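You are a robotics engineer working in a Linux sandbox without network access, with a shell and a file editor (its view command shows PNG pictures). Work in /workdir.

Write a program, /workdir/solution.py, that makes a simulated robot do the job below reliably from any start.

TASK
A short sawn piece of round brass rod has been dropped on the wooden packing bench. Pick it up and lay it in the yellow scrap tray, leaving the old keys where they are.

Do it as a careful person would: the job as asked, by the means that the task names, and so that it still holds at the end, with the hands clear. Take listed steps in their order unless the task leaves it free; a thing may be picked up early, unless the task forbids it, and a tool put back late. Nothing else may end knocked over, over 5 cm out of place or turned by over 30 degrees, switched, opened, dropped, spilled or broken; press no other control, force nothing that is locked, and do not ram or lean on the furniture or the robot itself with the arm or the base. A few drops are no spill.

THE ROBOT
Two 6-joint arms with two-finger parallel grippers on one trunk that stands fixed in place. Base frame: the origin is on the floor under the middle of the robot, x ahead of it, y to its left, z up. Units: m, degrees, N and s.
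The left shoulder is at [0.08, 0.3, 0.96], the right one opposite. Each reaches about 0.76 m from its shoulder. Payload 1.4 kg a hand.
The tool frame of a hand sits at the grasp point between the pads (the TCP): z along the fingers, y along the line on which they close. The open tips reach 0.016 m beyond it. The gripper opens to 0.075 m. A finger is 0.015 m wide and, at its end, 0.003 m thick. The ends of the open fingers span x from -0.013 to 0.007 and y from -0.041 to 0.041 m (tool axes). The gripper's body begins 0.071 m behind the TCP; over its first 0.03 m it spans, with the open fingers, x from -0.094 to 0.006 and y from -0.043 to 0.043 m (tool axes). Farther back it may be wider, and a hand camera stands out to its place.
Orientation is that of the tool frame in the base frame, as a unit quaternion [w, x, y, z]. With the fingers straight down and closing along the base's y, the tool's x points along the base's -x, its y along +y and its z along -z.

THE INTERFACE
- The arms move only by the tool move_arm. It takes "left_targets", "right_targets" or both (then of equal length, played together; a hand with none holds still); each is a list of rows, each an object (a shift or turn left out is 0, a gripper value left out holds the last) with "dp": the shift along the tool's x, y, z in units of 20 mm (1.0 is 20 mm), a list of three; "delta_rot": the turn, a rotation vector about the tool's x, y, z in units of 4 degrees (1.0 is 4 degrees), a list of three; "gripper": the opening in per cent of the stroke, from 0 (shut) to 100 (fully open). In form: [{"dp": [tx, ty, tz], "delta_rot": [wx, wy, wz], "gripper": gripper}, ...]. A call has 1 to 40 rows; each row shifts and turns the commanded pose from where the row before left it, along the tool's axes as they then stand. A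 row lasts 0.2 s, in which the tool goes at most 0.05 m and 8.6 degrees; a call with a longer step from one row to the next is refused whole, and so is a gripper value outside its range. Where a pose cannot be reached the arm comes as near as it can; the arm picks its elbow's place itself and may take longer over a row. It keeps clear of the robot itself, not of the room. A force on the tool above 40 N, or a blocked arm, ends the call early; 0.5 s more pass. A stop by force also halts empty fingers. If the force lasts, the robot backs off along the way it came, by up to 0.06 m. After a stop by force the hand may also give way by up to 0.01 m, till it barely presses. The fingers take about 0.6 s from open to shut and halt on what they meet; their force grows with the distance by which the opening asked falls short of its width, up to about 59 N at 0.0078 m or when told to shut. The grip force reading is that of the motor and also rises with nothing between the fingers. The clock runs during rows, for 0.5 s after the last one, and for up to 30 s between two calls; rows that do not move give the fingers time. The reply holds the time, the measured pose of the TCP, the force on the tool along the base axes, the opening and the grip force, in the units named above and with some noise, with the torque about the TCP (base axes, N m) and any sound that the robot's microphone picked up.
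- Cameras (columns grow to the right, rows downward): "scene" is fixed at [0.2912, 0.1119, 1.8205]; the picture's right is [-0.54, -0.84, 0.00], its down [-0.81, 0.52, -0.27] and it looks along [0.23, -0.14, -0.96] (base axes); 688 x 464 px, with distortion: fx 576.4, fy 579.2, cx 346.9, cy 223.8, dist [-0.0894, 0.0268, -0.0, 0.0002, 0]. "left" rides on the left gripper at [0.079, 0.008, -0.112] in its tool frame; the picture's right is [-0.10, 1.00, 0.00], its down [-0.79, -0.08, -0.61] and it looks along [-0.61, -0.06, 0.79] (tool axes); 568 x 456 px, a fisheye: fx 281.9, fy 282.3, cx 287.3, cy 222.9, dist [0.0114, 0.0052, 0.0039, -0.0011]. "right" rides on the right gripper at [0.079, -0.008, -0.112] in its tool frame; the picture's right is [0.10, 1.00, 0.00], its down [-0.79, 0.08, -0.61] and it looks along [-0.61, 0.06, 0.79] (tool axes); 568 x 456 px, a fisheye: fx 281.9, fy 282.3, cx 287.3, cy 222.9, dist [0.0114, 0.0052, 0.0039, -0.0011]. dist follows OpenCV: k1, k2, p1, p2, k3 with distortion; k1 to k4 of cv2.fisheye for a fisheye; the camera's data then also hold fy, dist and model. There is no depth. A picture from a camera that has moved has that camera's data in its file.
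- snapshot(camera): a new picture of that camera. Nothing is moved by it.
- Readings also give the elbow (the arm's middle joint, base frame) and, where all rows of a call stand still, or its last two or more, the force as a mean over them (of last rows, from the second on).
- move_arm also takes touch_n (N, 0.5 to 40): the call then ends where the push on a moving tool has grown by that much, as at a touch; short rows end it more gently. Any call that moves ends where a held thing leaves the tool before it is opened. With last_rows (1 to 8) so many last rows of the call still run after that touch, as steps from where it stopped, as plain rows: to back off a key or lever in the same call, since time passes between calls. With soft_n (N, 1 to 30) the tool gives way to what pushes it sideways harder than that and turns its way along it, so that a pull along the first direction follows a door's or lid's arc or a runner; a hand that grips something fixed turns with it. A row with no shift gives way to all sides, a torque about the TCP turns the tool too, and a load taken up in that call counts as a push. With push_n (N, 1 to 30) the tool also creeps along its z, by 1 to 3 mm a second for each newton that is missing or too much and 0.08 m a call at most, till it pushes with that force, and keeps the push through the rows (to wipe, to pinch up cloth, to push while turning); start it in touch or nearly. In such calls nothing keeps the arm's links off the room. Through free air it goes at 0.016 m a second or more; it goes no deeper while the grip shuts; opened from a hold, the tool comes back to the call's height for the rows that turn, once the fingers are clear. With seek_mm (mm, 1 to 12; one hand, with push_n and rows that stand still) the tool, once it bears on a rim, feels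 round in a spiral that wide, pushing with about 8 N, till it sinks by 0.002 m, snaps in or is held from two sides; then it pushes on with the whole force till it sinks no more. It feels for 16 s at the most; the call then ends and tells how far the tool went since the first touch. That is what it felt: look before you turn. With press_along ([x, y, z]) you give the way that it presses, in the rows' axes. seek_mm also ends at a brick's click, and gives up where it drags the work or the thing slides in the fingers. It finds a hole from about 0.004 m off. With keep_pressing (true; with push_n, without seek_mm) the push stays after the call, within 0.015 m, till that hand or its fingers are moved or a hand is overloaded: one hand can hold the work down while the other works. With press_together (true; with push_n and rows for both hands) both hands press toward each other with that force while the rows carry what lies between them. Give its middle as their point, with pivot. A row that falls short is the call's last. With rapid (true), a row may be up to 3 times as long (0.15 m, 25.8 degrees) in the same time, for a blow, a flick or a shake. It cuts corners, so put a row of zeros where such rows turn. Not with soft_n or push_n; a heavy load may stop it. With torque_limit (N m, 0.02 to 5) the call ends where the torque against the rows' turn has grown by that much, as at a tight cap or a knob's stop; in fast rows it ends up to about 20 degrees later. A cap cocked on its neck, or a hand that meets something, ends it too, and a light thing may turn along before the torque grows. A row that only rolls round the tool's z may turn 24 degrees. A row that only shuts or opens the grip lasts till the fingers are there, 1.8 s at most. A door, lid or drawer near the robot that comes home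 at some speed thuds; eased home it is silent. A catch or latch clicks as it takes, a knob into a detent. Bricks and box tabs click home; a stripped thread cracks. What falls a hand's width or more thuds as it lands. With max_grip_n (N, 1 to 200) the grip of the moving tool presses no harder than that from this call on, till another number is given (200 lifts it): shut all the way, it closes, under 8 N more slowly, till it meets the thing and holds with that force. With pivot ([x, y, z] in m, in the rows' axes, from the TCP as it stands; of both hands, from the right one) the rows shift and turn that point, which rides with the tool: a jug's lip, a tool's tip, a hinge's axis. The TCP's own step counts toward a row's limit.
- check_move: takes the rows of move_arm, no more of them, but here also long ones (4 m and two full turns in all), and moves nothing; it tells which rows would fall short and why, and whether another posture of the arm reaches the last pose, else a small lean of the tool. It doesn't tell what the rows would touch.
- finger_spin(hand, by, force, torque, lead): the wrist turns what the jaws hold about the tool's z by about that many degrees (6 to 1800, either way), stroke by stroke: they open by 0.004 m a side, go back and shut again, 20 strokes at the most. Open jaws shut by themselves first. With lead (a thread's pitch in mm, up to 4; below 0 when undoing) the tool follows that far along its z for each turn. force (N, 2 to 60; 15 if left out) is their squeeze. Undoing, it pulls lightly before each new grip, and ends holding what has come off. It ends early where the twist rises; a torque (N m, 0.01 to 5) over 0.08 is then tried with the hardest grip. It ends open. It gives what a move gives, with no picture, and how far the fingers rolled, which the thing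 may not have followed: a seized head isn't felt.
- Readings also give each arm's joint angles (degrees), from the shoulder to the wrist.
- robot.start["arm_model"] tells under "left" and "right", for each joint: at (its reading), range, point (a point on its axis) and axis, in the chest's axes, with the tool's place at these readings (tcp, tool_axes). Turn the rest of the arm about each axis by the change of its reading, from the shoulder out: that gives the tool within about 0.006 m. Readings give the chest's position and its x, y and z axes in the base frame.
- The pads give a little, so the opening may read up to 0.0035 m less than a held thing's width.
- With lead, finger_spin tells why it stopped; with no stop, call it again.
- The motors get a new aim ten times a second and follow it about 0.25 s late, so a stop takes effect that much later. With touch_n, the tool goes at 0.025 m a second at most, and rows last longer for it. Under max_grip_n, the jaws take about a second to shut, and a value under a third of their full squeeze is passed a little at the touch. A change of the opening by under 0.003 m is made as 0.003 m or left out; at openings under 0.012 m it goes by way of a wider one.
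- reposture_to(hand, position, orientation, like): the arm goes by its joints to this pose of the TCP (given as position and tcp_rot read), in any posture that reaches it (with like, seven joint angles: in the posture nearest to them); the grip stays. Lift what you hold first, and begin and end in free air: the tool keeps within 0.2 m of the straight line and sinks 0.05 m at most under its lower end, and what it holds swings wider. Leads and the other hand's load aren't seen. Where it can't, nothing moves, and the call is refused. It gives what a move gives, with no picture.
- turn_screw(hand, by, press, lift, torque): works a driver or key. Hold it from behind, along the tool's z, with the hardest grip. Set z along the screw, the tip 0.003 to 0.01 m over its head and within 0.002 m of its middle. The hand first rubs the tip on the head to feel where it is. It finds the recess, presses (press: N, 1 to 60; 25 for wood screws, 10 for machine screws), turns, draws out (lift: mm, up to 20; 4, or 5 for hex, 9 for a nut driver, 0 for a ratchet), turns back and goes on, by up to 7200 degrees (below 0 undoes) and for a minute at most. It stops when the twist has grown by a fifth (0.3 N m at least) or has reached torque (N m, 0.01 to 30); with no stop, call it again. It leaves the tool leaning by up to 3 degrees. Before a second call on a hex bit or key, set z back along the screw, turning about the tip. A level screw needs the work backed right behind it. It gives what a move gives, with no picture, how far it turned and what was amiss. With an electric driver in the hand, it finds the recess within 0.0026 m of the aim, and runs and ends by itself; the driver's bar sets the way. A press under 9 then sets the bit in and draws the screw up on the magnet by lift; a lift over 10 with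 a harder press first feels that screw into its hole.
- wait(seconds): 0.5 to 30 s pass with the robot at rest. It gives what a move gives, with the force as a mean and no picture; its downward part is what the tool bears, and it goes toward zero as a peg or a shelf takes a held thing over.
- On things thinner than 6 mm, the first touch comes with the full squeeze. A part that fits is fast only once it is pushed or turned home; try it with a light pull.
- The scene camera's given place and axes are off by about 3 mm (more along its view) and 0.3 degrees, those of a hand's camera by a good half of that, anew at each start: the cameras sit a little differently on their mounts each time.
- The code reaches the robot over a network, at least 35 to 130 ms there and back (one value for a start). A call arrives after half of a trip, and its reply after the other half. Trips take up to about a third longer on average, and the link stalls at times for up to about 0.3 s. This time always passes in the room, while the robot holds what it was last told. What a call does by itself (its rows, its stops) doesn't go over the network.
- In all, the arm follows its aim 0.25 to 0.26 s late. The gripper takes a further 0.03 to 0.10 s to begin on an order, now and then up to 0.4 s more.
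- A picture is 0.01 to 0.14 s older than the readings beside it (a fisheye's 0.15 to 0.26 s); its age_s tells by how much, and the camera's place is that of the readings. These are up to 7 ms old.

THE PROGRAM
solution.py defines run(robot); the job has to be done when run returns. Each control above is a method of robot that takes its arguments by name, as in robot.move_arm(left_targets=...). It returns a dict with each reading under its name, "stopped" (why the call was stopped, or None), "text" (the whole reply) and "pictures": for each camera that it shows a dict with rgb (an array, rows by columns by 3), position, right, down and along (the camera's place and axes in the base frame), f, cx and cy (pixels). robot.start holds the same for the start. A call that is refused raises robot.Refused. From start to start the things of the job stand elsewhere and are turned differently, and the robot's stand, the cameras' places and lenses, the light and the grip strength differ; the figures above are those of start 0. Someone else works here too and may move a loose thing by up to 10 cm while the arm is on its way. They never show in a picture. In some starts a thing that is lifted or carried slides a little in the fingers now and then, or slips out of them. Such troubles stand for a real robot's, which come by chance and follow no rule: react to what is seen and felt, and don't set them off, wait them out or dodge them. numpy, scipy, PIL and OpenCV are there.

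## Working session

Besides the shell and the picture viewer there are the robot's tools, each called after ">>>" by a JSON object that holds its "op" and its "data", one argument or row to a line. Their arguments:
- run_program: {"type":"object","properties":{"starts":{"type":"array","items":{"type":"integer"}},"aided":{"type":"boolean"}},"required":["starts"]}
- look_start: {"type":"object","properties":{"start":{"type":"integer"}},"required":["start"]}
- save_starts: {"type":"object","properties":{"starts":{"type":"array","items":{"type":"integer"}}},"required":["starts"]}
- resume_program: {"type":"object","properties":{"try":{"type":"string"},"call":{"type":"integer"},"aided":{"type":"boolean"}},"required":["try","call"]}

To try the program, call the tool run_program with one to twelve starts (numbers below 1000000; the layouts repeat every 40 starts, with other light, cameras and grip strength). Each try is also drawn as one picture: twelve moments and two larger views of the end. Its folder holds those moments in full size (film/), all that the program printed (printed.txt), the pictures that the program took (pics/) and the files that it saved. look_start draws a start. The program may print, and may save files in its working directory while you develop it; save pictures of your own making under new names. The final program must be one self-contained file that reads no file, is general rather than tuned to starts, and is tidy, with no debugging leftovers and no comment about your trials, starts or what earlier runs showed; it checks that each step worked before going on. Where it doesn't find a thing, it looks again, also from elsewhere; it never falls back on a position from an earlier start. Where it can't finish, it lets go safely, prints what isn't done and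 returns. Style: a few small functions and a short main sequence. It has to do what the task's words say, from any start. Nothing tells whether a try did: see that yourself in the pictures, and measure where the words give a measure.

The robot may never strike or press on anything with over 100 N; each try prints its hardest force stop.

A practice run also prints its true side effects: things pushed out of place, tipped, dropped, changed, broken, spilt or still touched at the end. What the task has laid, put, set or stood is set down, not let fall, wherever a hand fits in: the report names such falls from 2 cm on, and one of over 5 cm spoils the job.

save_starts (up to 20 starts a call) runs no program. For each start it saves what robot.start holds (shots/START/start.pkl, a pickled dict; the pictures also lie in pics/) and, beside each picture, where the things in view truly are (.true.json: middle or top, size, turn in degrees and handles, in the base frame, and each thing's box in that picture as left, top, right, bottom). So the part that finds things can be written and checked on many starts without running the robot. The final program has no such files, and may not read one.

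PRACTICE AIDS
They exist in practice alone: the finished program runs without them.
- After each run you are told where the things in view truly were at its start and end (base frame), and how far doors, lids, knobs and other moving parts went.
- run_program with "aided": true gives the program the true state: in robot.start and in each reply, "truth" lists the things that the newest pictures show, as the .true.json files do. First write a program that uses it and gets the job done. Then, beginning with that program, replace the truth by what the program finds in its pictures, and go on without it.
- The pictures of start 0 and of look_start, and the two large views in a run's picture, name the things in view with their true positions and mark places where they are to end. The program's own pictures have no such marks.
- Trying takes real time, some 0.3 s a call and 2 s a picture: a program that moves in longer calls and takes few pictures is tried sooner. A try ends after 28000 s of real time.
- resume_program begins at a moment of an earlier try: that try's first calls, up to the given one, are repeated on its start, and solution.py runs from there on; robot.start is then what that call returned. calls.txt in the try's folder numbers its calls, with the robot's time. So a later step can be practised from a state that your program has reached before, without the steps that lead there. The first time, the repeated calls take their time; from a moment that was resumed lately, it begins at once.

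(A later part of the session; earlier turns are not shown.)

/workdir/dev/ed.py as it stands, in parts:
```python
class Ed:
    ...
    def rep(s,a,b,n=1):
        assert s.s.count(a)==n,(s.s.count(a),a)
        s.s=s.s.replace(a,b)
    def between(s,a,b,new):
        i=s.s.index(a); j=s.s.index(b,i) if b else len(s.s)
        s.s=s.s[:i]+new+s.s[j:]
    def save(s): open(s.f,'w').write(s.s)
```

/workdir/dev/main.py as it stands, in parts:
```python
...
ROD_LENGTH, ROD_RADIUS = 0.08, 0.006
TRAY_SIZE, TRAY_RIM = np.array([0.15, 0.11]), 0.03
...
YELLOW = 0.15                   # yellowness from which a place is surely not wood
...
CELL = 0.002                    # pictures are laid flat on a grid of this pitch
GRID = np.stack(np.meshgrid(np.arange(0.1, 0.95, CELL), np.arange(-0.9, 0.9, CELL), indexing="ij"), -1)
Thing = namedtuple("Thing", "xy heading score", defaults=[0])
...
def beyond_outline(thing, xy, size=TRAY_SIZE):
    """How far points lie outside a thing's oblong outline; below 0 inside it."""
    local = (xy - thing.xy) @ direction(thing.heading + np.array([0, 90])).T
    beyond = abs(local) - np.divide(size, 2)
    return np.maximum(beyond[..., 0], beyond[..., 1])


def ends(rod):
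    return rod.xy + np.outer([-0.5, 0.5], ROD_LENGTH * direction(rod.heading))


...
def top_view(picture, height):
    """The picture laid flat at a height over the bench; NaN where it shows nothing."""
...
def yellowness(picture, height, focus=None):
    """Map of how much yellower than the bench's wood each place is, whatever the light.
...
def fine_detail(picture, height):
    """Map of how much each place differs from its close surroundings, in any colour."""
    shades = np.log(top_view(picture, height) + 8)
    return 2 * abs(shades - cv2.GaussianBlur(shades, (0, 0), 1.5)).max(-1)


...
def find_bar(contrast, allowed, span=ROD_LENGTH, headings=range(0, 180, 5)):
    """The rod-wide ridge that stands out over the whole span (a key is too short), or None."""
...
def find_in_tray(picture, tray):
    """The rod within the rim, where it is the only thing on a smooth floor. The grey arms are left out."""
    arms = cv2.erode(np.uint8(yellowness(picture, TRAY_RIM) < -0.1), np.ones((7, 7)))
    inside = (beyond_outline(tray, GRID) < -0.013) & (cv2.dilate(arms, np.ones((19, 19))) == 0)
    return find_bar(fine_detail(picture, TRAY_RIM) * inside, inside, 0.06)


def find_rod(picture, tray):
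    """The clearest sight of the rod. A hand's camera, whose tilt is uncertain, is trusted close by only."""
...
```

```bash
cd /workdir && sed -n 260,700p dev/main.py
```

```text
def wall_gap(points, tray, side=1):
    """How far points stay from the tray's wall, from outside or (side -1) inside; below 0 they would push it."""
    aside, above = side * beyond_outline(tray, points[..., :2]), points[..., 2] - BENCH - TRAY_RIM
    return np.where((aside > 0) & (above > 0), np.hypot(aside, above), np.maximum(aside, above)).min(1)


def pose_cost(hand, pose, opening, tray, least_gap=-0.008):
    """The cost of stretching the arm and of bringing the hand near the bench or the tray's wall."""
    out, up, allowed = wrist_place(hand.shoulder, pose)
    allowed &= wrist_place(hand.shoulder, pose + (TRAVEL - 0.015) * UP)[2]
    distance = np.hypot(out, up)
    tips, fingers, body = hand_points(pose, opening)
    # Both fingers must come down on the same side of the wall, or they would pinch it.
    side = np.sign(beyond_outline(tray, tips[:, :1, :2]))
    tray_gap = np.minimum(wall_gap(fingers, tray, side), wall_gap(body, tray))
    bench_gap = body[..., 2].min(1) - BENCH
    allowed &= (distance < REACH) & (wall_gap(tips, tray, side) > 0.003) & (tray_gap > least_gap) & (bench_gap > 0.004)
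    cost = (over(distance, 0.49, 0.012) + over(-bench_gap, -0.04, 0.012)
            + over(-tray_gap, -0.025, 0.008) + over(-tray_gap, -0.006, 0.002))
    return np.where(allowed, cost, np.inf)


def tray_goals(tray):
    """Rows of x, y, heading and cost: ways for the rod to lie in the tray, best far from its walls."""
    along, across, turn = combinations(np.arange(-3, 4) * 0.01, np.arange(-2, 3) * 0.01, np.arange(-90, 90, 10))
    xy = tray.xy + np.column_stack([along, across]) @ direction(tray.heading + np.array([0, 90]))
    half = ROD_LENGTH / 2 * direction(tray.heading + turn)
    gap = -np.maximum(beyond_outline(tray, xy + half), beyond_outline(tray, xy - half))
    return np.column_stack([xy, tray.heading + turn, over(-gap, -0.037, 0.009)])[gap > 0.014]


def bench_goals(scene, taker):
    """The same for clear spots on the bench, best where the taker can pick the rod up with ease."""
    spots = GRID[::10, ::10].reshape(-1, 2)
    room = scene.room(spots)
    index, skew = combinations(np.flatnonzero((room > 0.05) & (beyond_outline(scene.tray, spots) > 0.05)), np.arange(-45, 46, 15))
    xy = spots[index]
    away = xy - taker.shoulder
    cost = (5 + over(length(away), 0.54, 0.04) + over(-length(away), -0.45, 0.03) + (skew / 30) ** 2
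            + over(-room[index], -0.08, 0.02) + over(length(xy - scene.rod.xy), 0, 0.4))
    return np.column_stack([xy, bearing(away) + skew, cost])[cost.argsort()[:400]]


def plan_laying(hand, tilt, offset, goals, tray):
    """Cost and pose of the best way to lay a rod down whose middle lies an offset ahead of the fingers."""
    index, lean = combinations(np.arange(len(goals)), np.arange(-45, 46, 15))
    xy, heading, cost = goals[index, :2], goals[index, 2], goals[index, 3]
    outward = bearing(xy - hand.shoulder)
    heading = outward + line_angle(heading - outward)
    pose = touching(xy - offset * direction(heading), heading, tilt + 0 * lean, lean)
    cost = cost + (lean / 35) ** 2 + pose_cost(hand, pose, 0.02, tray)
    return cost.min(), pose[cost.argmin()]


def plan_grip(hand, tilt, offset, scene):
    """The best grip with this tilt and offset. The rod may lie askew: the closing fingers turn it."""
    rod = scene.rod
    turn, lean = combinations(np.arange(-90, 91, 5), np.arange(-20, 21, 4))
    heading = bearing(rod.xy - hand.shoulder) + turn
    skew = line_angle(heading - rod.heading)
    # A leaning hand sweeps the bench with its lower finger only, so the rod has to lie on that side.
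    aside = 0.025 * np.sin(np.radians(lean))[:, None] * direction(heading + 90)
    pose = touching(rod.xy - offset * direction(heading - skew) + aside, heading, tilt + 0 * lean, lean)
    # The upper fingertip must still reach down beside the rod, which lies the wider the more it is askew.
    width = 2 * ROD_RADIUS * (1 + abs(np.sin(np.radians(skew)))) / np.maximum(np.cos(np.radians(skew)), 0.1)
    upper_tip = (width + 0.003) * abs(np.sin(np.radians(lean)))
    # The rod's ends swing and shoot forward as it is turned, so they need room.
    turned = pose[:, None, :2] + (offset + ROD_LENGTH * np.array([[-0.5], [0.5]])) * direction(heading)[:, None]
    swing_cost = over(-scene.room(turned).min(1), -0.05 * abs(np.sin(np.radians(skew))), 0.008)
    grips = []
    for opening, penalty in ((0.07, 0), (0.045, 2), (0.03, 4), (0.021, 10)):
        cost = penalty + swing_cost + (upper_tip / 0.003) ** 2 + (skew * 0.07 / opening / 25) ** 2 + (offset / 0.015) ** 2
        cost += over(-scene.room(hand_points(pose, opening)[0][..., :2]).min(1), -0.016, 0.006)
        cost += pose_cost(hand, pose, opening, scene.tray)
        cost[(abs(skew) > 46) | (upper_tip > 0.0062)] = np.inf
        grips.append(Grip(cost.min(), hand, pose[cost.argmin()], offset, opening))
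    return min(grips, key=lambda grip: grip.cost)


def all_goals(hands, scene):
    taker = min(hands, key=lambda hand: length(scene.tray.xy - hand.shoulder))
    in_tray, on_bench = tray_goals(scene.tray), bench_goals(scene, taker)
    on_bench[:, 3] += min(plan_laying(taker, tilt, 0.01, in_tray, scene.tray)[0] for tilt in (15, 30, 45))
    return np.vstack([in_tray, on_bench])


def choose_grip(hands, scene, limit):
    """The grip that makes picking up and laying down easiest together, or None if all cost more than a limit."""
    goals = all_goals(hands, scene)
    grips = [plan_grip(hand, tilt, offset, scene)
             for hand in hands for tilt in (0, 10, 20, 30, 35, 40, 45) for offset in (-0.02, 0, 0.01, 0.02)]
    limit = min(limit, max(10, 2 + min(grip.cost for grip in grips)))
    return min((grip for grip in grips if grip.cost < limit), default=None,
               key=lambda grip: grip.cost + plan_laying(grip.hand, grip.pose[4], grip.offset, goals, scene.tray)[0])


def plan_drawing(hand, scene):
    """The best way to lay the shut fingers over a far rod, or over its near end, and draw it in."""
    rod = scene.rod
    swing, side, lean, offset, overlap = combinations(
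        np.arange(-40, 41, 5), [-1, 1], np.arange(32, 69, 3), np.arange(6) * 0.01, [0.012, 0.02, 0.03])
    outward = bearing(rod.xy - hand.shoulder)
    along = direction(outward + line_angle(rod.heading - outward))
    tips = rod.xy - offset[:, None] * along + overlap[:, None] * direction(outward + swing)
    pose = np.column_stack([tips, BENCH + 0.013 + 0 * side, outward + swing - 90 * side, 0 * side, lean * side])
    pose[:, :3] -= 0.016 * orientation(pose)[:, :, 2]
    pull = level(-np.clip(length(rod.xy - hand.shoulder) - 0.56, 0.06, 0.12), outward + swing)
    cost = (offset / 0.015) ** 2 + ((0.03 - overlap) / 0.008) ** 2 + (swing / 15) ** 2
    for part in (0, 0.5, 1):
        room = scene.room(np.linspace(*ends(rod), 3) + part * pull[:, None, :2]).min(1)
        cost += pose_cost(hand, pose + part * pull, 0, scene.tray, least_gap=0.008) / 6
        cost += np.where(room > 0, over(-room, -0.025, 0.008), np.inf)
    return Drawing(cost.min(), hand, pose[cost.argmin()], pull[cost.argmin()])


def choose_drawing(hands, scene):
    """The easier hand's drawing, or None if the rod is near enough already or cannot be drawn."""
    if all(length(scene.rod.xy - hand.shoulder) > 0.6 for hand in hands):
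        drawing = min((plan_drawing(hand, scene) for hand in hands), key=lambda plan: plan.cost)
        return drawing if drawing.cost < np.inf else None


# ---------------------------------------------------------------- moving

class Hand:
    """One arm. It keeps track of its aim, the commanded pose, since rows are steps from that."""

    def __init__(self, robot, name):
        self.robot, self.name, self.reading = robot, name, robot.start
        self.shoulder = np.array([0.06, 0.3 if name == "left" else -0.3])
        self.take_aim_from_reading()
        self.outward = bearing(self.pose[:2] - self.shoulder)
        self.last_grip = self.pose

    def read(self, what):
        return np.array(self.reading[f"{self.name}_{what}"])

    def look(self, camera):
        return self.robot.snapshot(camera=camera)["pictures"][camera]

    def measured(self):
        return self.read("position"), Rotation.from_quat(np.roll(self.read("tcp_rot"), -1)).as_matrix()

    def take_aim_from_reading(self):
        position, axes = self.aim = self.measured()
        heading, lean, tilt = Rotation.from_matrix(axes @ FINGERS_DOWN).as_euler("ZXY", degrees=True)
        self.pose = np.array([*position, heading, -tilt, lean])

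    def is_off_aim(self):
        position, axes = self.measured()
        turn = Rotation.from_matrix(self.aim[1].T @ axes).as_rotvec(degrees=True)
        return length(position - self.aim[0]) > 0.021 or length(turn) > 3.5

    def row_to(self, pose):
        """The row that takes the aim to a pose, drawn in where the arm would come too near straight."""
        out, up, _ = wrist_place(self.shoulder, pose)
        excess = max(out - np.sqrt(REACH ** 2 - up ** 2), 0)
        position = (pose - level(excess, bearing(pose[:2] - self.shoulder)))[:3]
        (last_position, last_axes), axes = self.aim, orientation(pose)
        self.aim, self.pose = (position, axes), pose
        return {"dp": (last_axes.T @ (position - last_position) / 0.02).tolist(),
                "delta_rot": (Rotation.from_matrix(last_axes.T @ axes).as_rotvec(degrees=True) / 4).tolist()}

    def send(self, rows):
        for first in range(0, len(rows), 40):
            try:
                self.reading = self.robot.move_arm(**{f"{self.name}_targets": rows[first:first + 40]})
                trouble = self.reading["stopped"]
            except self.robot.Refused as refusal:
                trouble = f"refused: {refusal}"
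            if trouble:
                self.take_aim_from_reading()
                raise Setback(f"a move of the {self.name} arm ended early ({trouble})")

    def move(self, *poses, step=0.025, opening=None):
        rows = []
        for pose in poses:
            way = abs(pose - self.pose)
            count = int(max(length(way[:3]) / step, way[3:].sum() / 7)) + 1
            rows += [self.row_to(between) for between in np.linspace(self.pose, pose, count + 1)[1:]]
        if opening is not None:
            rows[0]["gripper"] = 100 * min(opening / STROKE, 1)
        self.send(rows)

    def fly(self, *poses, **manner):
        """Move through free air and make sure of arriving: the robot resets an aim that it cannot follow."""
        self.move(*poses, **manner)
        if self.is_off_aim():
            self.take_aim_from_reading()
            self.move(poses[-1], step=0.012)
        if self.is_off_aim():
            raise Setback(f"the {self.name} hand does not get to its place")

    def travel(self, pose, opening=None):
        """Go to a pose by way of a height above everything on the bench."""
        self.fly(at_height(self.pose, BENCH + TRAVEL))
        self.fly(at_height(pose, BENCH + TRAVEL), pose, opening=opening)

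    def stand_out(self, distance, height, swing=0, tilt=0):
        heading = self.outward + swing
        pose = np.array([*self.shoulder + distance * direction(heading), BENCH + height, heading, tilt, 0])
        if not np.allclose(self.pose, pose):
            self.travel(pose)

    def hover(self, pose):
        """Cross to a pose at carrying height, and wait over it just higher than the tray's rim."""
        if not np.allclose(self.pose, pose + 0.04 * UP):
            self.fly(at_height(self.pose, pose[2] + CARRY), pose + CARRY * UP, step=0.02)
            self.move(pose + 0.04 * UP)

    def sink(self, pose):
        """Go down at a pose until the hand stops following; returns how far over the pose that is.

        The aim never runs far ahead of the hand, so the soft joints press with a few newtons only.
        """
        self.move(pose + 0.02 * UP, step=0.01)
        before = np.inf
        while -0.025 < (height := self.read("position")[2] - pose[2]) < before - 0.002:
            self.move(pose + (height - PRESS) * UP, step=0.007)
            before = height
        return height

    def lift(self):
        """Go up a little too far and back, which leaves the joints' friction no slack downward."""
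        pose = at_height(self.pose, self.read("position")[2] + CARRY)
        self.fly(pose + 0.015 * UP, pose, step=0.012)

    def shut(self):
        """Shut gently. A leaning hand sinks meanwhile, so that its lower finger stays on the bench."""
        start, opening = self.pose, min(self.read("gripper_width"), STROKE)
        self.last_grip = at_height(start, self.read("position")[2])
        sink = (opening / 2 - ROD_RADIUS) * abs(self.aim[1][2, 1])
        rows = [dict(self.row_to(start - part * sink * UP), gripper=100 * (1 - part) * opening / STROKE)
                for part in np.arange(1, 8) / 8]
        self.send(rows + [{"gripper": 0}, {}])

    def let_go(self):
        """Stop pressing down, then open."""
        self.move(at_height(self.pose, self.read("position")[2] - 0.006), step=0.008)
        self.move(self.pose, self.pose, opening=self.read("gripper_width") + 0.017)
        if self.holds_something():
            raise Setback(f"the {self.name} hand did not open")

    def holds_something(self):
        return self.read("gripper_width") > 0.002 and self.read("gripper_force") > 12

    def holds_rod(self):
        return 0.007 < self.read("gripper_width") < 0.0135

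    def check_hold(self):
        if not self.holds_rod():
            raise Setback(f"the rod has left the {self.name} hand")


# ---------------------------------------------------------------- steps

def has_moved(before, after):
    return length(after.xy - before.xy) > 0.012 or abs(line_angle(after.heading - before.heading)) > 12


def sideways_error(hand, rod):
    """How far to the side of its place the hand's camera sees the rod; None if it is not there.

    Only the bearing is used: the camera's tilt is too uncertain to judge distance by.
    """
    picture = hand.look(hand.name)
    eye = np.array(picture["position"][:2])
    distance, ahead = length(rod.xy - eye), bearing(rod.xy - eye)
    aside = (GRID - eye) @ direction(ahead + 90) * distance / length(GRID - eye)
    in_line = (abs(aside) < 0.035) & (abs((GRID - eye) @ direction(ahead) / distance - 1.25) < 0.7)
    seen = find_bar(yellowness(picture, ROD_RADIUS, rod.xy), in_line, 0.055, rod.heading + np.arange(-20, 21, 5))
    if seen:
        return level(distance * np.sin(np.radians(bearing(seen.xy - eye) - ahead)), ahead + 90)


def line_up(hand, pose, opening, scene, retries):
    """Hover over a pose, make sure that nothing has moved meanwhile, and return the sideways correction.

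    On a retry the rod has been seen twice in this place, so it need not show from under the hand.
    """
    hand.travel(pose + 0.05 * UP, opening=opening)
    error = sideways_error(hand, scene.rod)
    print("   sideways", error, find_bar.score, pose)
    picture = hand.look("scene")
    if has_moved(scene.tray, find_tray(picture, scene.tray) or scene.tray):
        raise Setback("the tray has moved")
    if not retries and (error is None or has_moved(scene.rod, find_on_bench(picture, scene.tray) or scene.rod)):
        raise Setback("the rod is no longer where it was")
    return 0 if error is None else error


def draw_nearer(drawing, scene, retries):
    """The fingertip is narrow and sits a little off its reading, so each retry aims and leans differently."""
    cost, hand, pose, pull = drawing
    print("   draw", hand.name, cost, pose, pull, retries)
    pose = pose + level((0, 0.011, -0.011)[retries % 3], pose[3])
    pose[5] += np.sign(pose[5]) * (0, -5, 4)[retries // 3 % 3]
    line_up(hand, pose, 0, scene, retries)
    hand.sink(pose)
    hand.move(hand.pose + pull, step=0.008)


def pick_up(grip, scene, retries):
    """Grip and lift the rod; returns how much higher than planned the bench was felt."""
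    hand = grip.hand
    pose = grip.pose + grip.opening / 2 * abs(np.sin(np.radians(grip.pose[5]))) * UP
    pose = pose + line_up(hand, pose, grip.opening, scene, retries) + level((0, 0.005, -0.005)[retries % 3], pose[3] + 90)
    hand.move(pose + 0.045 * UP)
    if hand.sink(pose) > 0.015 and retries < 3:
        raise Setback(f"the {hand.name} hand came down on something")
    hand.shut()
    if not hand.holds_rod():
        hand.let_go()
        raise Setback(f"the {hand.name} hand missed the rod or caught something else with it")
    felt = hand.read("position")[2] - grip.pose[2]
    hand.lift()
    hand.check_hold()
    return felt


def carry(hands, grip, scene, felt):
    """Bring the rod over its goal, following the tray if that has moved; returns the pose to lay it down in."""
    hand = grip.hand
    for _ in range(2):
        cost, pose = plan_laying(hand, grip.pose[4], grip.offset, all_goals(hands, scene), scene.tray)
        print("   lay", cost, pose, "felt", felt, "rod", pose[:2] + grip.offset * direction(pose[3]), scene.tray)
        if cost == np.inf:
            break
        hand.hover(pose + felt * UP)
        hand.check_hold()
        tray = find_tray(hand.look("scene"), scene.tray) or scene.tray
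        print("   tray", tray, find_tray.score)
        if not has_moved(scene.tray, tray):
            return pose + felt * UP
        scene = scene._replace(tray=tray)
    raise Setback("there is no place within reach to lay the rod")


def lay_down(hand, pose):
    """Let go only once the rod rests. Where it comes to rest high, as on the rim, try a little beside."""
    for shift in (0, -0.02, 0.02, 0):
        place = pose + level(shift, pose[3])
        hand.hover(place)
        height = hand.sink(place)
        print("   height", height)
        if height < 0.02:
            break
    hand.let_go()
    hand.lift()


def clear_hands(hands):
    """Put back whatever a hand still holds, and draw both hands out of the view."""
    for hand in hands:
        if hand.holds_something():
            lay_down(hand, hand.last_grip)
        hand.stand_out(0.26, TRAVEL)


def views(hands):
    """Pictures of the bench: from above, then, as long as more are needed, with each hand out over it."""
    yield hands[0].look("scene")
    for hand in hands:
        for swing in (-35, 0, 35):
            hand.stand_out(0.42, 0.15, swing, tilt=20)
            yield hand.look("scene")
            yield hand.look(hand.name)
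        clear_hands(hands)


def survey(hands, last):
    """Find the tray and the rod. The last round's scene helps where the tray is now partly hidden."""
    clear_hands(hands)
    tray = None
    for picture in views(hands):
        tray = tray or find_tray(picture) or last and find_tray(picture, last.tray)
        rod = tray and find_rod(picture, tray)
        print("   survey", rod, tray)
        if rod:
            clear_hands(hands)
            return Scene(rod, tray, bare_room(picture, rod))
    raise Impasse(f"the {'rod' if tray else 'tray'} is nowhere to be seen")


def lies_in_tray(scene):
    return beyond_outline(scene.tray, ends(scene.rod)).max() < 0.004


def bring_on(hands, scene, retries):
    """Take the rod one stage toward the tray."""
    drawing = choose_drawing(hands, scene)
    grip = choose_grip(hands, scene, limit=10 + drawing.cost if drawing else np.inf)
    if grip:
        print("   grip", grip.hand.name, round(grip.cost, 1), *grip[2:])
        felt = pick_up(grip, scene, retries)
        lay_down(grip.hand, carry(hands, grip, scene, felt))
    elif drawing:
        draw_nearer(drawing, scene, retries)
    else:
        raise Impasse("neither hand can get at the rod")


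def run(robot):
    hands = [Hand(robot, "left"), Hand(robot, "right")]
    scene, retries = None, 0
    for rounds_left in range(ROUNDS, -1, -1):
        try:
            last, scene = scene, survey(hands, scene)
            if lies_in_tray(scene):
                print("Done: the rod lies in the yellow tray.")
                return
            retries = retries + 1 if last and not has_moved(last.rod, scene.rod) else 0
            if rounds_left:
                bring_on(hands, scene, retries)
        except Setback as setback:
            print(f"Setback: {setback}.")
        except Impasse as impasse:
            print(f"Giving up: {impasse}.")
            break
    print("Not done: the rod has not been seen lying in the yellow tray.")
```

```bash
cd /workdir && cat dev/t17.py dev/t22.py dev/t25.py dev/spy.py dev/ed.py dev/e9.py; ls runs/023_start1394; nproc
```

```text
import pickle,glob,re,sys,json,os
sys.path.insert(0,'dev')
from multiprocessing import Pool
from main import *
np.set_printoptions(precision=3,suppress=True,linewidth=200)
src=re.sub(r'None, 0\.04\d*','None, 0.0',open('dev/main.py').read())
M={}; exec(src,M); fb=M['find_bar']
def job(a):
    i,p,t=a
    r=[x for x in t if x['name']=='plug follower']
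    T=[x for x in t if x['name']=='brass scrap tray' and 'centre' in x][0]; T=Thing(np.array(T['centre'][:2]),T['yaw'])
    tray=find_tray(p); ts=find_tray.score
    if tray is None: print('no tray',i,ts); tray=T
    c=np.array(r[0]['centre'][:2]) if r else np.zeros(2)
    intray=beyond_outline(T,c)<0
    M['find_bar']=fb
    rod=M['find_in_tray' if intray else 'find_on_bench'](p,tray); s=fb.score
    def masked(contrast,allowed,*a): return fb(contrast,allowed&(length(GRID-c)>0.06),*a)
    M['find_bar']=masked; masked.score=0
    f=M['find_on_bench'](p,tray); fs=masked.score
    es=0
    if not intray: M['find_bar']=fb; M['find_in_tray'](p,tray); es=fb.score
    near=min(t,key=lambda x:length(np.array(x.get('centre',x.get('top'))[:2])-f.xy))
    return i,ts,s,length(rod.xy-c) if r else 0,fs,f.xy,near['name'],length(np.array(near.get('centre',near.get('top'))[:2])-f.xy),es,length(tray.xy-T.xy),intray,line_angle(rod.heading-r[0]['yaw']) if r else 0
def jobs():
    if len(sys.argv)==1:
        for i in sorted(int(x) for x in os.listdir('shots')):
            yield i,pickle.load(open(f'shots/{i}/start.pkl','rb'))['pictures']['scene'],json.load(open(f'shots/{i}/pics/000_scene.true.json'))['things']
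    for d in sys.argv[1:]:
        for k,(c,cam,r,last) in enumerate(pickle.load(open(d+'/log.pkl','rb'))[:30]):
            if c in('views','survey') and cam=='scene' and any(x['name']=='brass scrap tray' and 'centre' in x for x in r.get('truth') or []): yield d[5:]+':%d'%k,r['pictures']['scene'],r['truth']
if __name__=='__main__':
    R=Pool().map(job,list(jobs())); print(len(R))
    print('tray min',sorted((round(float(r[1]),2),r[0]) for r in R)[:6],'err',max(r[9] for r in R))
    print('rod min',sorted((round(float(r[2]),3),r[0]) for r in R if not r[10])[:8]); print('in tray min',sorted((round(float(r[2]),3),r[0]) for r in R if r[10])[:4])
    print('err max',sorted((round(float(r[3]),3),r[0],float(r[11])) for r in R)[-5:]); print('ang max',sorted((abs(float(r[11])),r[0]) for r in R)[-5:])
    print('empty tray max',sorted((round(float(r[8]),3),r[0]) for r in R)[-5:])
    for r in sorted(R,key=lambda r:-r[4])[:8]: print(r[0],'true %.3f false %.3f'%(r[2],r[4]),r[5],r[6],'%.3f'%r[7])
import pickle,sys,glob
from main import *
for d in sorted(glob.glob('runs/021_*')):
    L=pickle.load(open(d+'/log.pkl','rb')); tray=find_tray(L[0][2]['pictures']['scene'])
    R=[t for t in L[0][2]['truth'] if t['name']=='plug follower'][0]
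    out=[]
    for who,cam,r,last in L[:13]:
        if cam=='scene': continue
        p=r['pictures'][cam]; a=find_on_bench(p); b=find_rod(p,tray)
        out.append(a and '%s err%.0f s%.3f'%('OK' if b else 'rej',1e3*length(a.xy-R['centre'][:2]),a.score))
    print(d,out)
import pickle,sys,glob
from multiprocessing import Pool
from main import *
def job(d):
    out=[]
    for k,(who,cam,r,last) in enumerate(pickle.load(open(d+'/log.pkl','rb'))):
        if cam!='scene' or who not in('views','survey','run','<module>','_run') or not r.get('truth'): continue
        T=[t for t in r['truth'] if t['name']=='brass scrap tray' and 'centre' in t]; R=[t for t in r['truth'] if t['name']=='plug follower' and 'centre' in t]
        if not T or not R: continue
        tt=Thing(np.array(T[0]['centre'][:2]),T[0]['yaw']); rr=Thing(np.array(R[0]['centre'][:2]),R[0]['yaw'])
        b=beyond_outline(tt,np.linspace(*ends(rr),3))
        if b[1]>0 or R[0]['centre'][2]<0.888: continue
        p=r['pictures']['scene']; tray=find_tray(p) or tt
        rod=find_in_tray(p,tray)
        out.append((b.max(),'%s:%d z%.3f true %s score %.3f est %s'%(d[5:],k,R[0]['centre'][2],np.round(b*1e3),find_bar.score,rod and np.round(1e3*beyond_outline(tray,np.linspace(*ends(rod),3))))))
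    return out
if __name__=='__main__':
    ds=[d for d in sorted(glob.glob(sys.argv[1] if len(sys.argv)>1 else 'runs/0[12]*')) if glob.glob(d+'/log.pkl') and d>'runs/010']
    for b,l in sorted(sum(Pool().map(job,ds),[]))[::-1][:45]: print(l)


import pickle, sys
np.set_printoptions(precision=4, suppress=True, linewidth=200)
_real_print = print
_lines = []
def print(*a):
    text = ' '.join(str(x) for x in a)
    _lines.append(text)
    if not text.startswith(' '): _real_print(text)
class Spy:
    def __init__(s, robot):
        s.robot, s.start, s.Refused, s.log, s.last = robot, robot.start, robot.Refused, [], robot.start
    def tr(s, r):
        o = ''
        for t in r.get('truth') or []:
            if t['name'] == 'plug follower': o += ' ROD %s y%s t%s' % (t['centre'], t['yaw'], t['tilt'])
            if t['name'] == 'brass scrap tray' and 'centre' in t and (t['centre'], t['yaw']) != getattr(s, 'tray', None): s.tray = (t['centre'], t['yaw']); o += ' TRAY %s y%s' % (t['centre'][:2], t['yaw'])
        return o
    def move_arm(s, **k):
        r = s.last = s.robot.move_arm(**k)
        f = sys._getframe(1); hand = f.f_locals['self']; h = hand.name
        g = f.f_back
        while g.f_code.co_name in ('move', 'fly'): g = g.f_back
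        who = g.f_code.co_name + '.%.1f' % length(Rotation.from_matrix(hand.aim[1].T @ Rotation.from_quat(np.roll(r[h + '_tcp_rot'], -1)).as_matrix()).as_rotvec(degrees=True))
        for key in r:
            if 'out of reach' in key: print('SHORT', who, r[key])
        e = np.round((np.array(r[h + '_position']) - hand.aim[0]) * 1e3)
        print(' %5.1f %s %-16s %s e%s F%s w%.4f g%.0f %s%s' % (r['t'], h[0], who, r[h + '_position'], e, np.round(r[h + '_wrist_force']), r[h + '_gripper_width'], r[h + '_gripper_force'], r['stopped'] or '', s.tr(r)))
        return r
    def snapshot(s, camera):
        r = s.robot.snapshot(camera=camera)
        f = sys._getframe(2)
        s.log.append((f.f_code.co_name, camera, r, s.last)); print('      snap', len(s.log) - 1, camera, s.tr(r))
        return r
    def __getattr__(s, n): return getattr(s.robot, n)
_resync = Hand.take_aim_from_reading
def _logged(self):
    if sys._getframe(1).f_code.co_name == 'fly': print('RESYNC', self.name, self.reading['t'])
    _resync(self)
Hand.take_aim_from_reading = _logged
_run = run
def run(robot):
    s = Spy(robot)
    try: _run(s)
    finally:
        pickle.dump(s.log, open('log.pkl', 'wb'))
        open('log.txt', 'w').write('\n'.join(_lines) + '\n')
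class Ed:
    def __init__(s,f='dev/main.py'): s.f=f; s.s=open(f).read()
    def rep(s,a,b,n=1):
        assert s.s.count(a)==n,(s.s.count(a),a)
        s.s=s.s.replace(a,b)
    def between(s,a,b,new):
        i=s.s.index(a); j=s.s.index(b,i) if b else len(s.s)
        s.s=s.s[:i]+new+s.s[j:]
    def save(s): open(s.f,'w').write(s.s)


_carry, _lay = carry, lay_down
_left = [3]
def carry(hands, grip, scene, felt):
    if not _left[0]:
        return _carry(hands, grip, scene, felt)
    _left[0] -= 1
    hand = grip.hand
    rng = np.random.default_rng(int(hand.read("position")[0] * 1e4))
    T = [t for t in hand.reading['truth'] if t['name'] == 'brass scrap tray' and 'centre' in t]
    tray = Thing(np.array(T[0]['centre'][:2]), T[0]['yaw']) if T else scene.tray
    for _ in range(20000):
        side = rng.integers(4) * 90
        half = TRAY_SIZE[side // 90 % 2] / 2
        xy = tray.xy + (half + rng.uniform(0.016, 0.028)) * direction(tray.heading + side) + rng.uniform(-0.025, 0.025) * direction(tray.heading + side + 90)
        outward = bearing(xy - hand.shoulder)
        skew = line_angle(tray.heading + side + 90 + rng.normal() * 4 - outward)
        pose = touching((xy - grip.offset * direction(outward + skew))[None], *np.array([[outward + skew], [grip.pose[4]], [0.]]))
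        out, up, ok = wrist_place(hand.shoulder, pose)
        if ok[0] and wrist_place(hand.shoulder, pose + 0.09 * UP)[2][0] and np.hypot(out, up)[0] < 0.5 and xy[0] > 0.475 and scene.room(xy + 0.06 * direction(tray.heading + side))[0] > 0.02: break
    else:
        _left[0] = 0
        return _carry(hands, grip, scene, felt)
    hand.hover(pose[0] + (felt - 0.008) * UP)
    hand.move(hand.pose, hand.pose, hand.pose, opening=0.04)
    raise Setback("DROPPED")
_survey = survey
def survey(hands, last):
    scene = _survey(hands, last)
    r = hands[0].robot.log[-1][2]
    T = [t for t in r['truth'] if t['name'] == 'brass scrap tray' and 'centre' in t]
    R = [t for t in r['truth'] if t['name'] == 'plug follower']
    if T and R:
        tray, rod = Thing(np.array(T[0]['centre'][:2]), T[0]['yaw']), Thing(np.array(R[0]['centre'][:2]), R[0]['yaw'])
        print('STATE beyond', np.round(beyond_outline(tray, np.linspace(*ends(rod), 3)) * 1e3), 'seen off', round(1e3 * length(rod.xy - scene.rod.xy)), 'tray', tray.xy, tray.heading)
    return scene
_pick = pick_up
def pick_up(grip, scene, retries):
    print('GRIP', grip.hand.name, round(grip.cost, 1), 'tilt/lean', grip.pose[4:], 'skew', round(line_angle(grip.pose[3] - scene.rod.heading)), grip.offset, grip.opening, retries)
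    return _pick(grip, scene, retries)
_draw = draw_nearer
def draw_nearer(drawing, scene, retries):
    print('DRAW', drawing.hand.name, round(drawing.cost, 1))
    return _draw(drawing, scene, retries)
calls.txt
film
film.png
log.pkl
log.txt
pics
printed.txt
solution.py
2
```

```bash
cd /workdir && cp dev/main.py dev/main_v13.py && time OMP_NUM_THREADS=1 python3 dev/t17.py && time OMP_NUM_THREADS=1 python3 dev/t17.py runs/019_* runs/02[0-3]_*
```

```text
100
tray min [(0.88, 1008), (0.88, 1164), (0.92, 1014), (0.92, 1021), (0.92, 1040), (0.92, 1080)] err 0.01702938636592559
rod min [(0.04, 1004), (0.049, 4), (0.065, 1019), (0.079, 1084), (0.08, 17), (0.082, 1036), (0.086, 0), (0.092, 5)]
in tray min []
err max [(0.011, 4, -1.0), (0.011, 23, 1.0), (0.011, 1061, 2.0), (0.011, 1097, 4.0), (0.013, 1000, 0.0)]
ang max [(4.0, 14), (4.0, 1001), (4.0, 1032), (4.0, 1057), (4.0, 1097)]
empty tray max [(0.028, 1), (0.028, 1018), (0.029, 1001), (0.038, 1000), (0.039, 1036)]
24 true 0.163 false 0.027 [0.809 0.399] old key 0.011
1014 true 0.157 false 0.025 [0.922 0.407] plug follower 0.366
12 true 0.107 false 0.023 [ 0.821 -0.227] old key 0.003
1006 true 0.128 false 0.022 [ 0.464 -0.186] brass scrap tray 0.082
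1084 true 0.079 false 0.022 [ 0.817 -0.177] old key 0.003
1040 true 0.151 false 0.022 [0.901 0.353] plug follower 0.317
28 true 0.156 false 0.022 [0.784 0.406] old key 0.008
34 true 0.138 false 0.022 [ 0.816 -0.174] old key 0.006
no tray 022_start1284:28 0.72
no tray 022_start1292:4 0.72
no tray 023_start1394:13 0.72
122
tray min [(0.72, '021_start1310:11'), (0.72, '022_start1284:28'), (0.72, '022_start1292:4'), (0.72, '023_start1394:13'), (0.75, '021_start1329:11'), (0.76, '019_start1008:4')] err 0.01077032961426976
rod min [(0.009, '023_start1394:13'), (0.012, '022_start1292:3'), (0.013, '022_start1292:4'), (0.02, '021_start1301:1'), (0.025, '022_start1284:28'), (0.03, '022_start1284:27'), (0.044, '023_start1394:12'), (0.054, '023_start1394:9')]
in tray min [(0.059, '023_start1372:12'), (0.062, '019_start1001:7'), (0.067, '019_start1008:4'), (0.067, '019_start1019:4')]
err max [(0.17, '022_start1284:28', 0.0), (0.322, '023_start1394:13', -15.0), (0.352, '022_start1292:3', -45.0), (0.36, '022_start1292:4', -55.0), (0.368, '021_start1301:1', 2.0)]
ang max [(4.0, '023_start1368:3'), (5.0, '019_start1020:4'), (15.0, '023_start1394:13'), (45.0, '022_start1292:3'), (55.0, '022_start1292:4')]
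empty tray max [(0.031, '022_start1284:6'), (0.035, '022_start1284:9'), (0.036, '022_start1284:3'), (0.041, '022_start1284:0'), (0.051, '023_start1394:13')]
022_start1284:28 true 0.025 false 0.025 [0.622 0.056] brass scrap tray 0.091
019_start1006:4 true 0.110 false 0.022 [ 0.464 -0.187] brass scrap tray 0.081
022_start1284:3 true 0.135 false 0.022 [0.763 0.403] old key 0.060
019_start1020:4 true 0.094 false 0.022 [0.948 0.063] plug follower 0.422
022_start1284:12 true 0.127 false 0.022 [0.763 0.403] old key 0.060
019_start1020:0 true 0.142 false 0.021 [ 0.808 -0.176] shop rag 0.274
022_start1284:15 true 0.113 false 0.021 [0.763 0.403] old key 0.060
022_start1284:18 true 0.135 false 0.021 [0.762 0.403] old key 0.006
real	1m53.428s
user	3m28.598s
sys	0m5.801s

real	2m2.769s
user	3m46.305s
sys	0m6.377s
```

```bash
cd /workdir && cat > dev/t26.py <<'EOF'
import pickle,sys,glob
sys.path.insert(0,'dev')
from main import *
tiles=[]
for a in sys.argv[1:]:
    d,k=a.split(':'); r=pickle.load(open('runs/'+d+'/log.pkl','rb'))[int(k)][2]; p=r['pictures']['scene']
    T=[x for x in r['truth'] if x['name']=='brass scrap tray' and 'centre' in x][0]; T=Thing(np.array(T['centre'][:2]),T['yaw'])
    i,j=np.round((T.xy-GRID[0,0])/CELL).astype(int)
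    s=np.s_[i-65:i+65,j-65:j+65]
    tv=np.nan_to_num(top_view(p,TRAY_RIM))[s]; fd=np.nan_to_num(fine_detail(p,TRAY_RIM))[s]; y=np.nan_to_num(yellowness(p,TRAY_RIM))[s]
    col=np.vstack([tv,np.dstack([fd*1000]*3),np.dstack([128+y*300]*3)])
    tiles.append(cv2.resize(np.uint8(np.clip(col,0,255)),None,fx=2,fy=2,interpolation=cv2.INTER_NEAREST))
cv2.imwrite('/tmp/tiles.png',np.hstack(tiles)[...,::-1])
EOF
OMP_NUM_THREADS=1 python3 dev/t26.py 022_start1284:0 023_start1394:13 023_start1394:12 023_start1372:12 019_start1001:7 019_start1008:4
```

```text
(no output)
```

View /tmp/tiles.png

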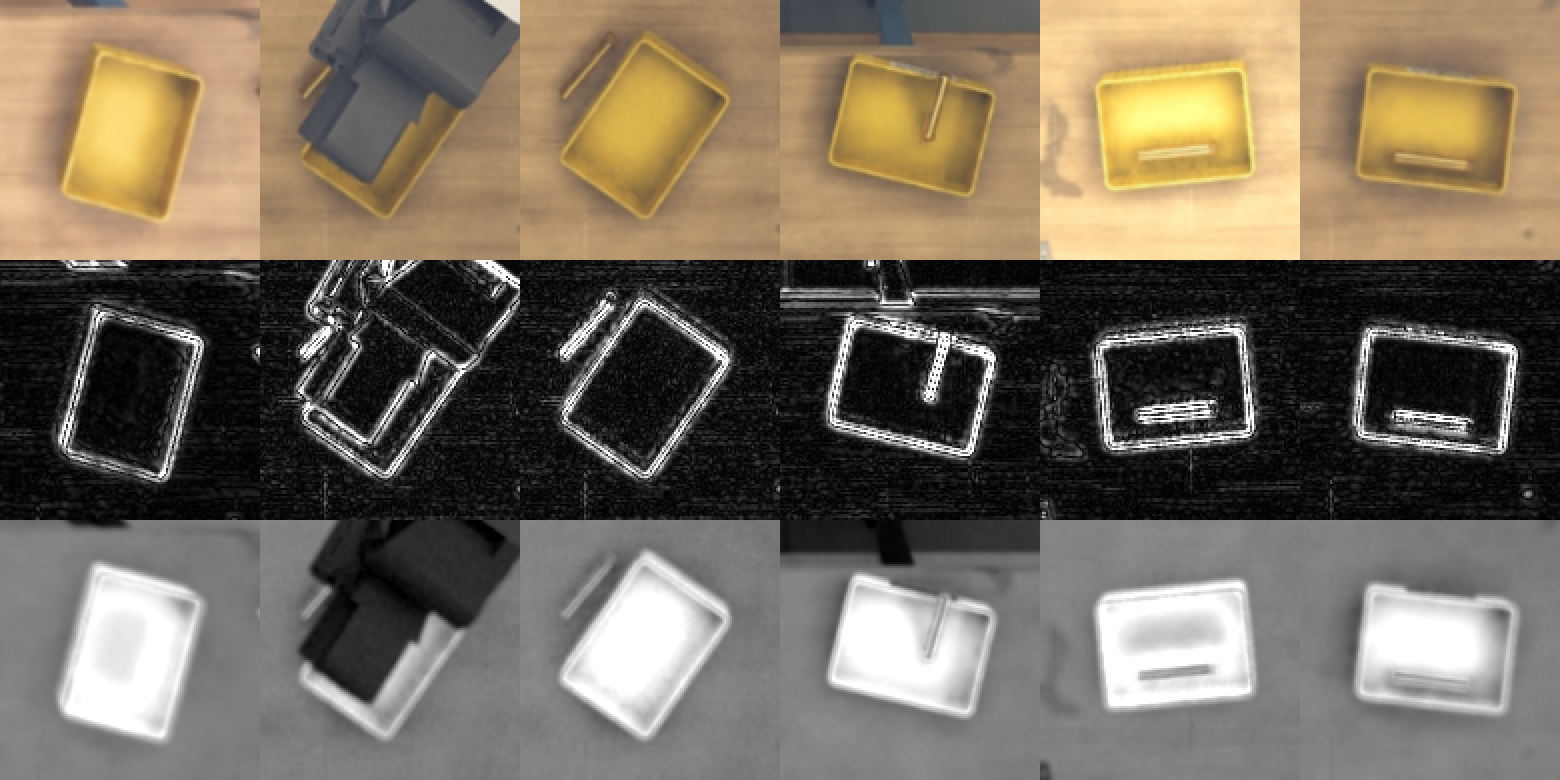

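```bash
cd /workdir && python3 - <<'EOF'
import sys; sys.path.insert(0,'dev')
from ed import Ed
e=Ed()
e.rep("np.clip(np.nan_to_num(contrast), -0.02, YELLOW)","np.clip(np.nan_to_num(contrast), -0.028, YELLOW)")
e.between("def find_in_tray(picture, tray):","def find_rod(",'''def find_in_tray(picture, tray):
    """The rod within the rim, where it is the only thing on a smooth floor, unless a grey arm is in the way."""
    inside = beyond_outline(tray, GRID) < -0.013
    arms = cv2.erode(np.uint8(yellowness(picture, TRAY_RIM) < -0.1), np.ones((7, 7)))
    if not arms[inside].any():
        return find_bar(fine_detail(picture, TRAY_RIM) * inside, inside, 0.06)


''')
e.rep("ends(scene.rod)).max() < 0.004","ends(scene.rod)).max() < -0.003")
e.save()
EOF
sed -i "s/    if not intray: M\['find_bar'\]=fb; M\['find_in_tray'\](p,tray); es=fb.score/    if not intray: M['find_bar']=fb; fb.score=0; M['find_in_tray'](p,tray); es=fb.score/; s/    rod=M\['find_in_tray' if intray else 'find_on_bench'\](p,tray); s=fb.score/    fb.score=0; rod=M['find_in_tray' if intray else 'find_on_bench'](p,tray) or Thing(np.zeros(2),0); s=fb.score/" dev/t17.py
OMP_NUM_THREADS=1 python3 dev/t17.py && OMP_NUM_THREADS=1 python3 dev/t17.py runs/019_* runs/02[0-3]_*
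```

```text
100
tray min [(0.88, 1008), (0.88, 1164), (0.92, 1014), (0.92, 1021), (0.92, 1040), (0.92, 1080)] err 0.01702938636592559
rod min [(0.04, 1004), (0.048, 4), (0.073, 1019), (0.08, 1084), (0.082, 1036), (0.086, 17), (0.09, 0), (0.095, 5)]
in tray min []
err max [(0.01, 1097, 4.0), (0.011, 4, -1.0), (0.011, 23, 1.0), (0.012, 1061, 2.0), (0.013, 1000, 0.0)]
ang max [(4.0, 1), (4.0, 14), (4.0, 1001), (4.0, 1057), (4.0, 1097)]
empty tray max [(0.028, 1), (0.028, 1018), (0.029, 1001), (0.038, 1000), (0.039, 1036)]
24 true 0.163 false 0.027 [0.809 0.399] old key 0.011
1014 true 0.157 false 0.025 [0.922 0.407] plug follower 0.366
1020 true 0.141 false 0.024 [0.947 0.06 ] old key 0.270
12 true 0.108 false 0.023 [ 0.821 -0.227] old key 0.003
1006 true 0.131 false 0.022 [ 0.465 -0.187] brass scrap tray 0.081
1084 true 0.080 false 0.022 [ 0.817 -0.177] old key 0.003
1040 true 0.151 false 0.022 [0.901 0.353] plug follower 0.317
28 true 0.156 false 0.022 [0.784 0.406] old key 0.008
122
tray min [(0.72, '021_start1310:11'), (0.72, '022_start1284:28'), (0.72, '022_start1292:4'), (0.72, '023_start1394:13'), (0.75, '021_start1329:11'), (0.76, '019_start1008:4')] err 0.01077032961426976
rod min [(0.009, '023_start1394:13'), (0.012, '022_start1292:3'), (0.013, '022_start1292:4'), (0.025, '022_start1284:28'), (0.027, '021_start1301:1'), (0.03, '022_start1284:27'), (0.046, '023_start1394:12'), (0.06, '023_start1394:9')]
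in tray min [(0.059, '023_start1372:12'), (0.062, '019_start1001:7'), (0.067, '019_start1008:4'), (0.067, '019_start1019:4')]
err max [(0.17, '022_start1284:28', 0.0), (0.322, '023_start1394:13', -15.0), (0.352, '022_start1292:3', -45.0), (0.36, '022_start1292:4', -55.0), (0.368, '021_start1301:1', 2.0)]
ang max [(5.0, '019_start1008:0'), (5.0, '019_start1020:4'), (15.0, '023_start1394:13'), (45.0, '022_start1292:3'), (55.0, '022_start1292:4')]
empty tray max [(0.03, '023_start1392:6'), (0.031, '022_start1284:6'), (0.035, '022_start1284:9'), (0.036, '022_start1284:3'), (0.041, '022_start1284:0')]
021_start1301:1 true 0.027 false 0.027 [0.105 0.544] plug follower 0.368
019_start1020:4 true 0.094 false 0.025 [0.948 0.061] plug follower 0.422
022_start1284:28 true 0.025 false 0.025 [0.621 0.055] brass scrap tray 0.090
019_start1022:0 true 0.141 false 0.024 [0.429 0.261] plug follower 0.196
019_start1022:4 true 0.102 false 0.023 [0.429 0.259] polishing cloth 0.339
019_start1006:4 true 0.110 false 0.023 [ 0.464 -0.192] brass scrap tray 0.081
022_start1284:3 true 0.137 false 0.022 [0.763 0.403] old key 0.060
019_start1020:0 true 0.149 false 0.022 [0.947 0.056] brass scrap tray 0.429
```

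```bash
cd /workdir && python3 - <<'EOF'
import sys; sys.path.insert(0,'dev')
from ed import Ed
e=Ed()
e.rep("np.clip(np.nan_to_num(contrast), -0.028, YELLOW)","np.clip(np.nan_to_num(contrast), -0.03, YELLOW)")
e.rep("yellow = np.nan_to_num(yellowness(picture, ROD_RADIUS), nan=1) * outside","yellow = np.where(outside, np.nan_to_num(yellowness(picture, ROD_RADIUS), nan=1), -1)")
e.save()
EOF
OMP_NUM_THREADS=1 python3 dev/t17.py && OMP_NUM_THREADS=1 python3 dev/t17.py runs/019_* runs/02[0-3]_*; cd /workdir && PYTHONPATH=dev OMP_NUM_THREADS=1 python3 dev/t22.py
```

```text
100
tray min [(0.88, 1008), (0.88, 1164), (0.92, 1014), (0.92, 1021), (0.92, 1040), (0.92, 1080)] err 0.01702938636592559
rod min [(0.04, 1004), (0.047, 4), (0.075, 1019), (0.082, 1036), (0.082, 1084), (0.087, 17), (0.092, 0), (0.096, 5)]
in tray min []
err max [(0.01, 1097, 4.0), (0.011, 4, -1.0), (0.011, 23, 1.0), (0.012, 1061, 2.0), (0.013, 1000, 0.0)]
ang max [(4.0, 1), (4.0, 14), (4.0, 1001), (4.0, 1057), (4.0, 1097)]
empty tray max [(0.028, 1), (0.028, 1018), (0.029, 1001), (0.038, 1000), (0.039, 1036)]
1002 true 0.132 false 0.028 [ 0.452 -0.08 ] brass scrap tray 0.069
24 true 0.163 false 0.027 [0.809 0.399] old key 0.011
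1014 true 0.157 false 0.025 [0.922 0.407] plug follower 0.366
1020 true 0.142 false 0.025 [0.947 0.059] old key 0.270
12 true 0.108 false 0.023 [ 0.821 -0.227] old key 0.003
1006 true 0.131 false 0.022 [ 0.465 -0.188] brass scrap tray 0.081
1084 true 0.082 false 0.022 [ 0.817 -0.177] old key 0.003
1040 true 0.151 false 0.022 [0.901 0.353] plug follower 0.317
122
tray min [(0.72, '021_start1310:11'), (0.72, '022_start1284:28'), (0.72, '022_start1292:4'), (0.72, '023_start1394:13'), (0.75, '021_start1329:11'), (0.76, '019_start1008:4')] err 0.01077032961426976
rod min [(0.009, '023_start1394:13'), (0.012, '022_start1292:3'), (0.013, '022_start1292:4'), (0.029, '021_start1301:1'), (0.042, '022_start1284:28'), (0.046, '023_start1394:12'), (0.056, '022_start1284:27'), (0.061, '023_start1394:9')]
in tray min [(0.059, '023_start1372:12'), (0.062, '019_start1001:7'), (0.067, '019_start1008:4'), (0.067, '019_start1019:4')]
err max [(0.17, '022_start1284:28', 0.0), (0.322, '023_start1394:13', -15.0), (0.352, '022_start1292:3', -45.0), (0.36, '022_start1292:4', -55.0), (0.368, '021_start1301:1', 2.0)]
ang max [(5.0, '019_start1008:0'), (5.0, '019_start1020:4'), (15.0, '023_start1394:13'), (45.0, '022_start1292:3'), (55.0, '022_start1292:4')]
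empty tray max [(0.03, '023_start1392:6'), (0.031, '022_start1284:6'), (0.035, '022_start1284:9'), (0.036, '022_start1284:3'), (0.041, '022_start1284:0')]
022_start1284:28 true 0.042 false 0.042 [0.622 0.056] brass scrap tray 0.091
021_start1301:1 true 0.029 false 0.029 [0.105 0.543] plug follower 0.368
019_start1020:4 true 0.094 false 0.026 [0.948 0.061] plug follower 0.422
019_start1022:0 true 0.141 false 0.025 [0.429 0.261] plug follower 0.196
021_start1310:0 true 0.156 false 0.024 [ 0.457 -0.139] brass scrap tray 0.091
021_start1310:13 true 0.159 false 0.024 [ 0.455 -0.122] brass scrap tray 0.091
019_start1020:0 true 0.151 false 0.023 [0.947 0.055] brass scrap tray 0.428
021_start1310:3 true 0.162 false 0.023 [ 0.456 -0.138] brass scrap tray 0.092Traceback (most recent call last):
  File "/workdir/dev/t22.py", line 2, in <module>
    from main import *
  File "/workdir/dev/main.py", line 11, in <module>
    import cv2
ModuleNotFoundError: No module named 'cv2'
```

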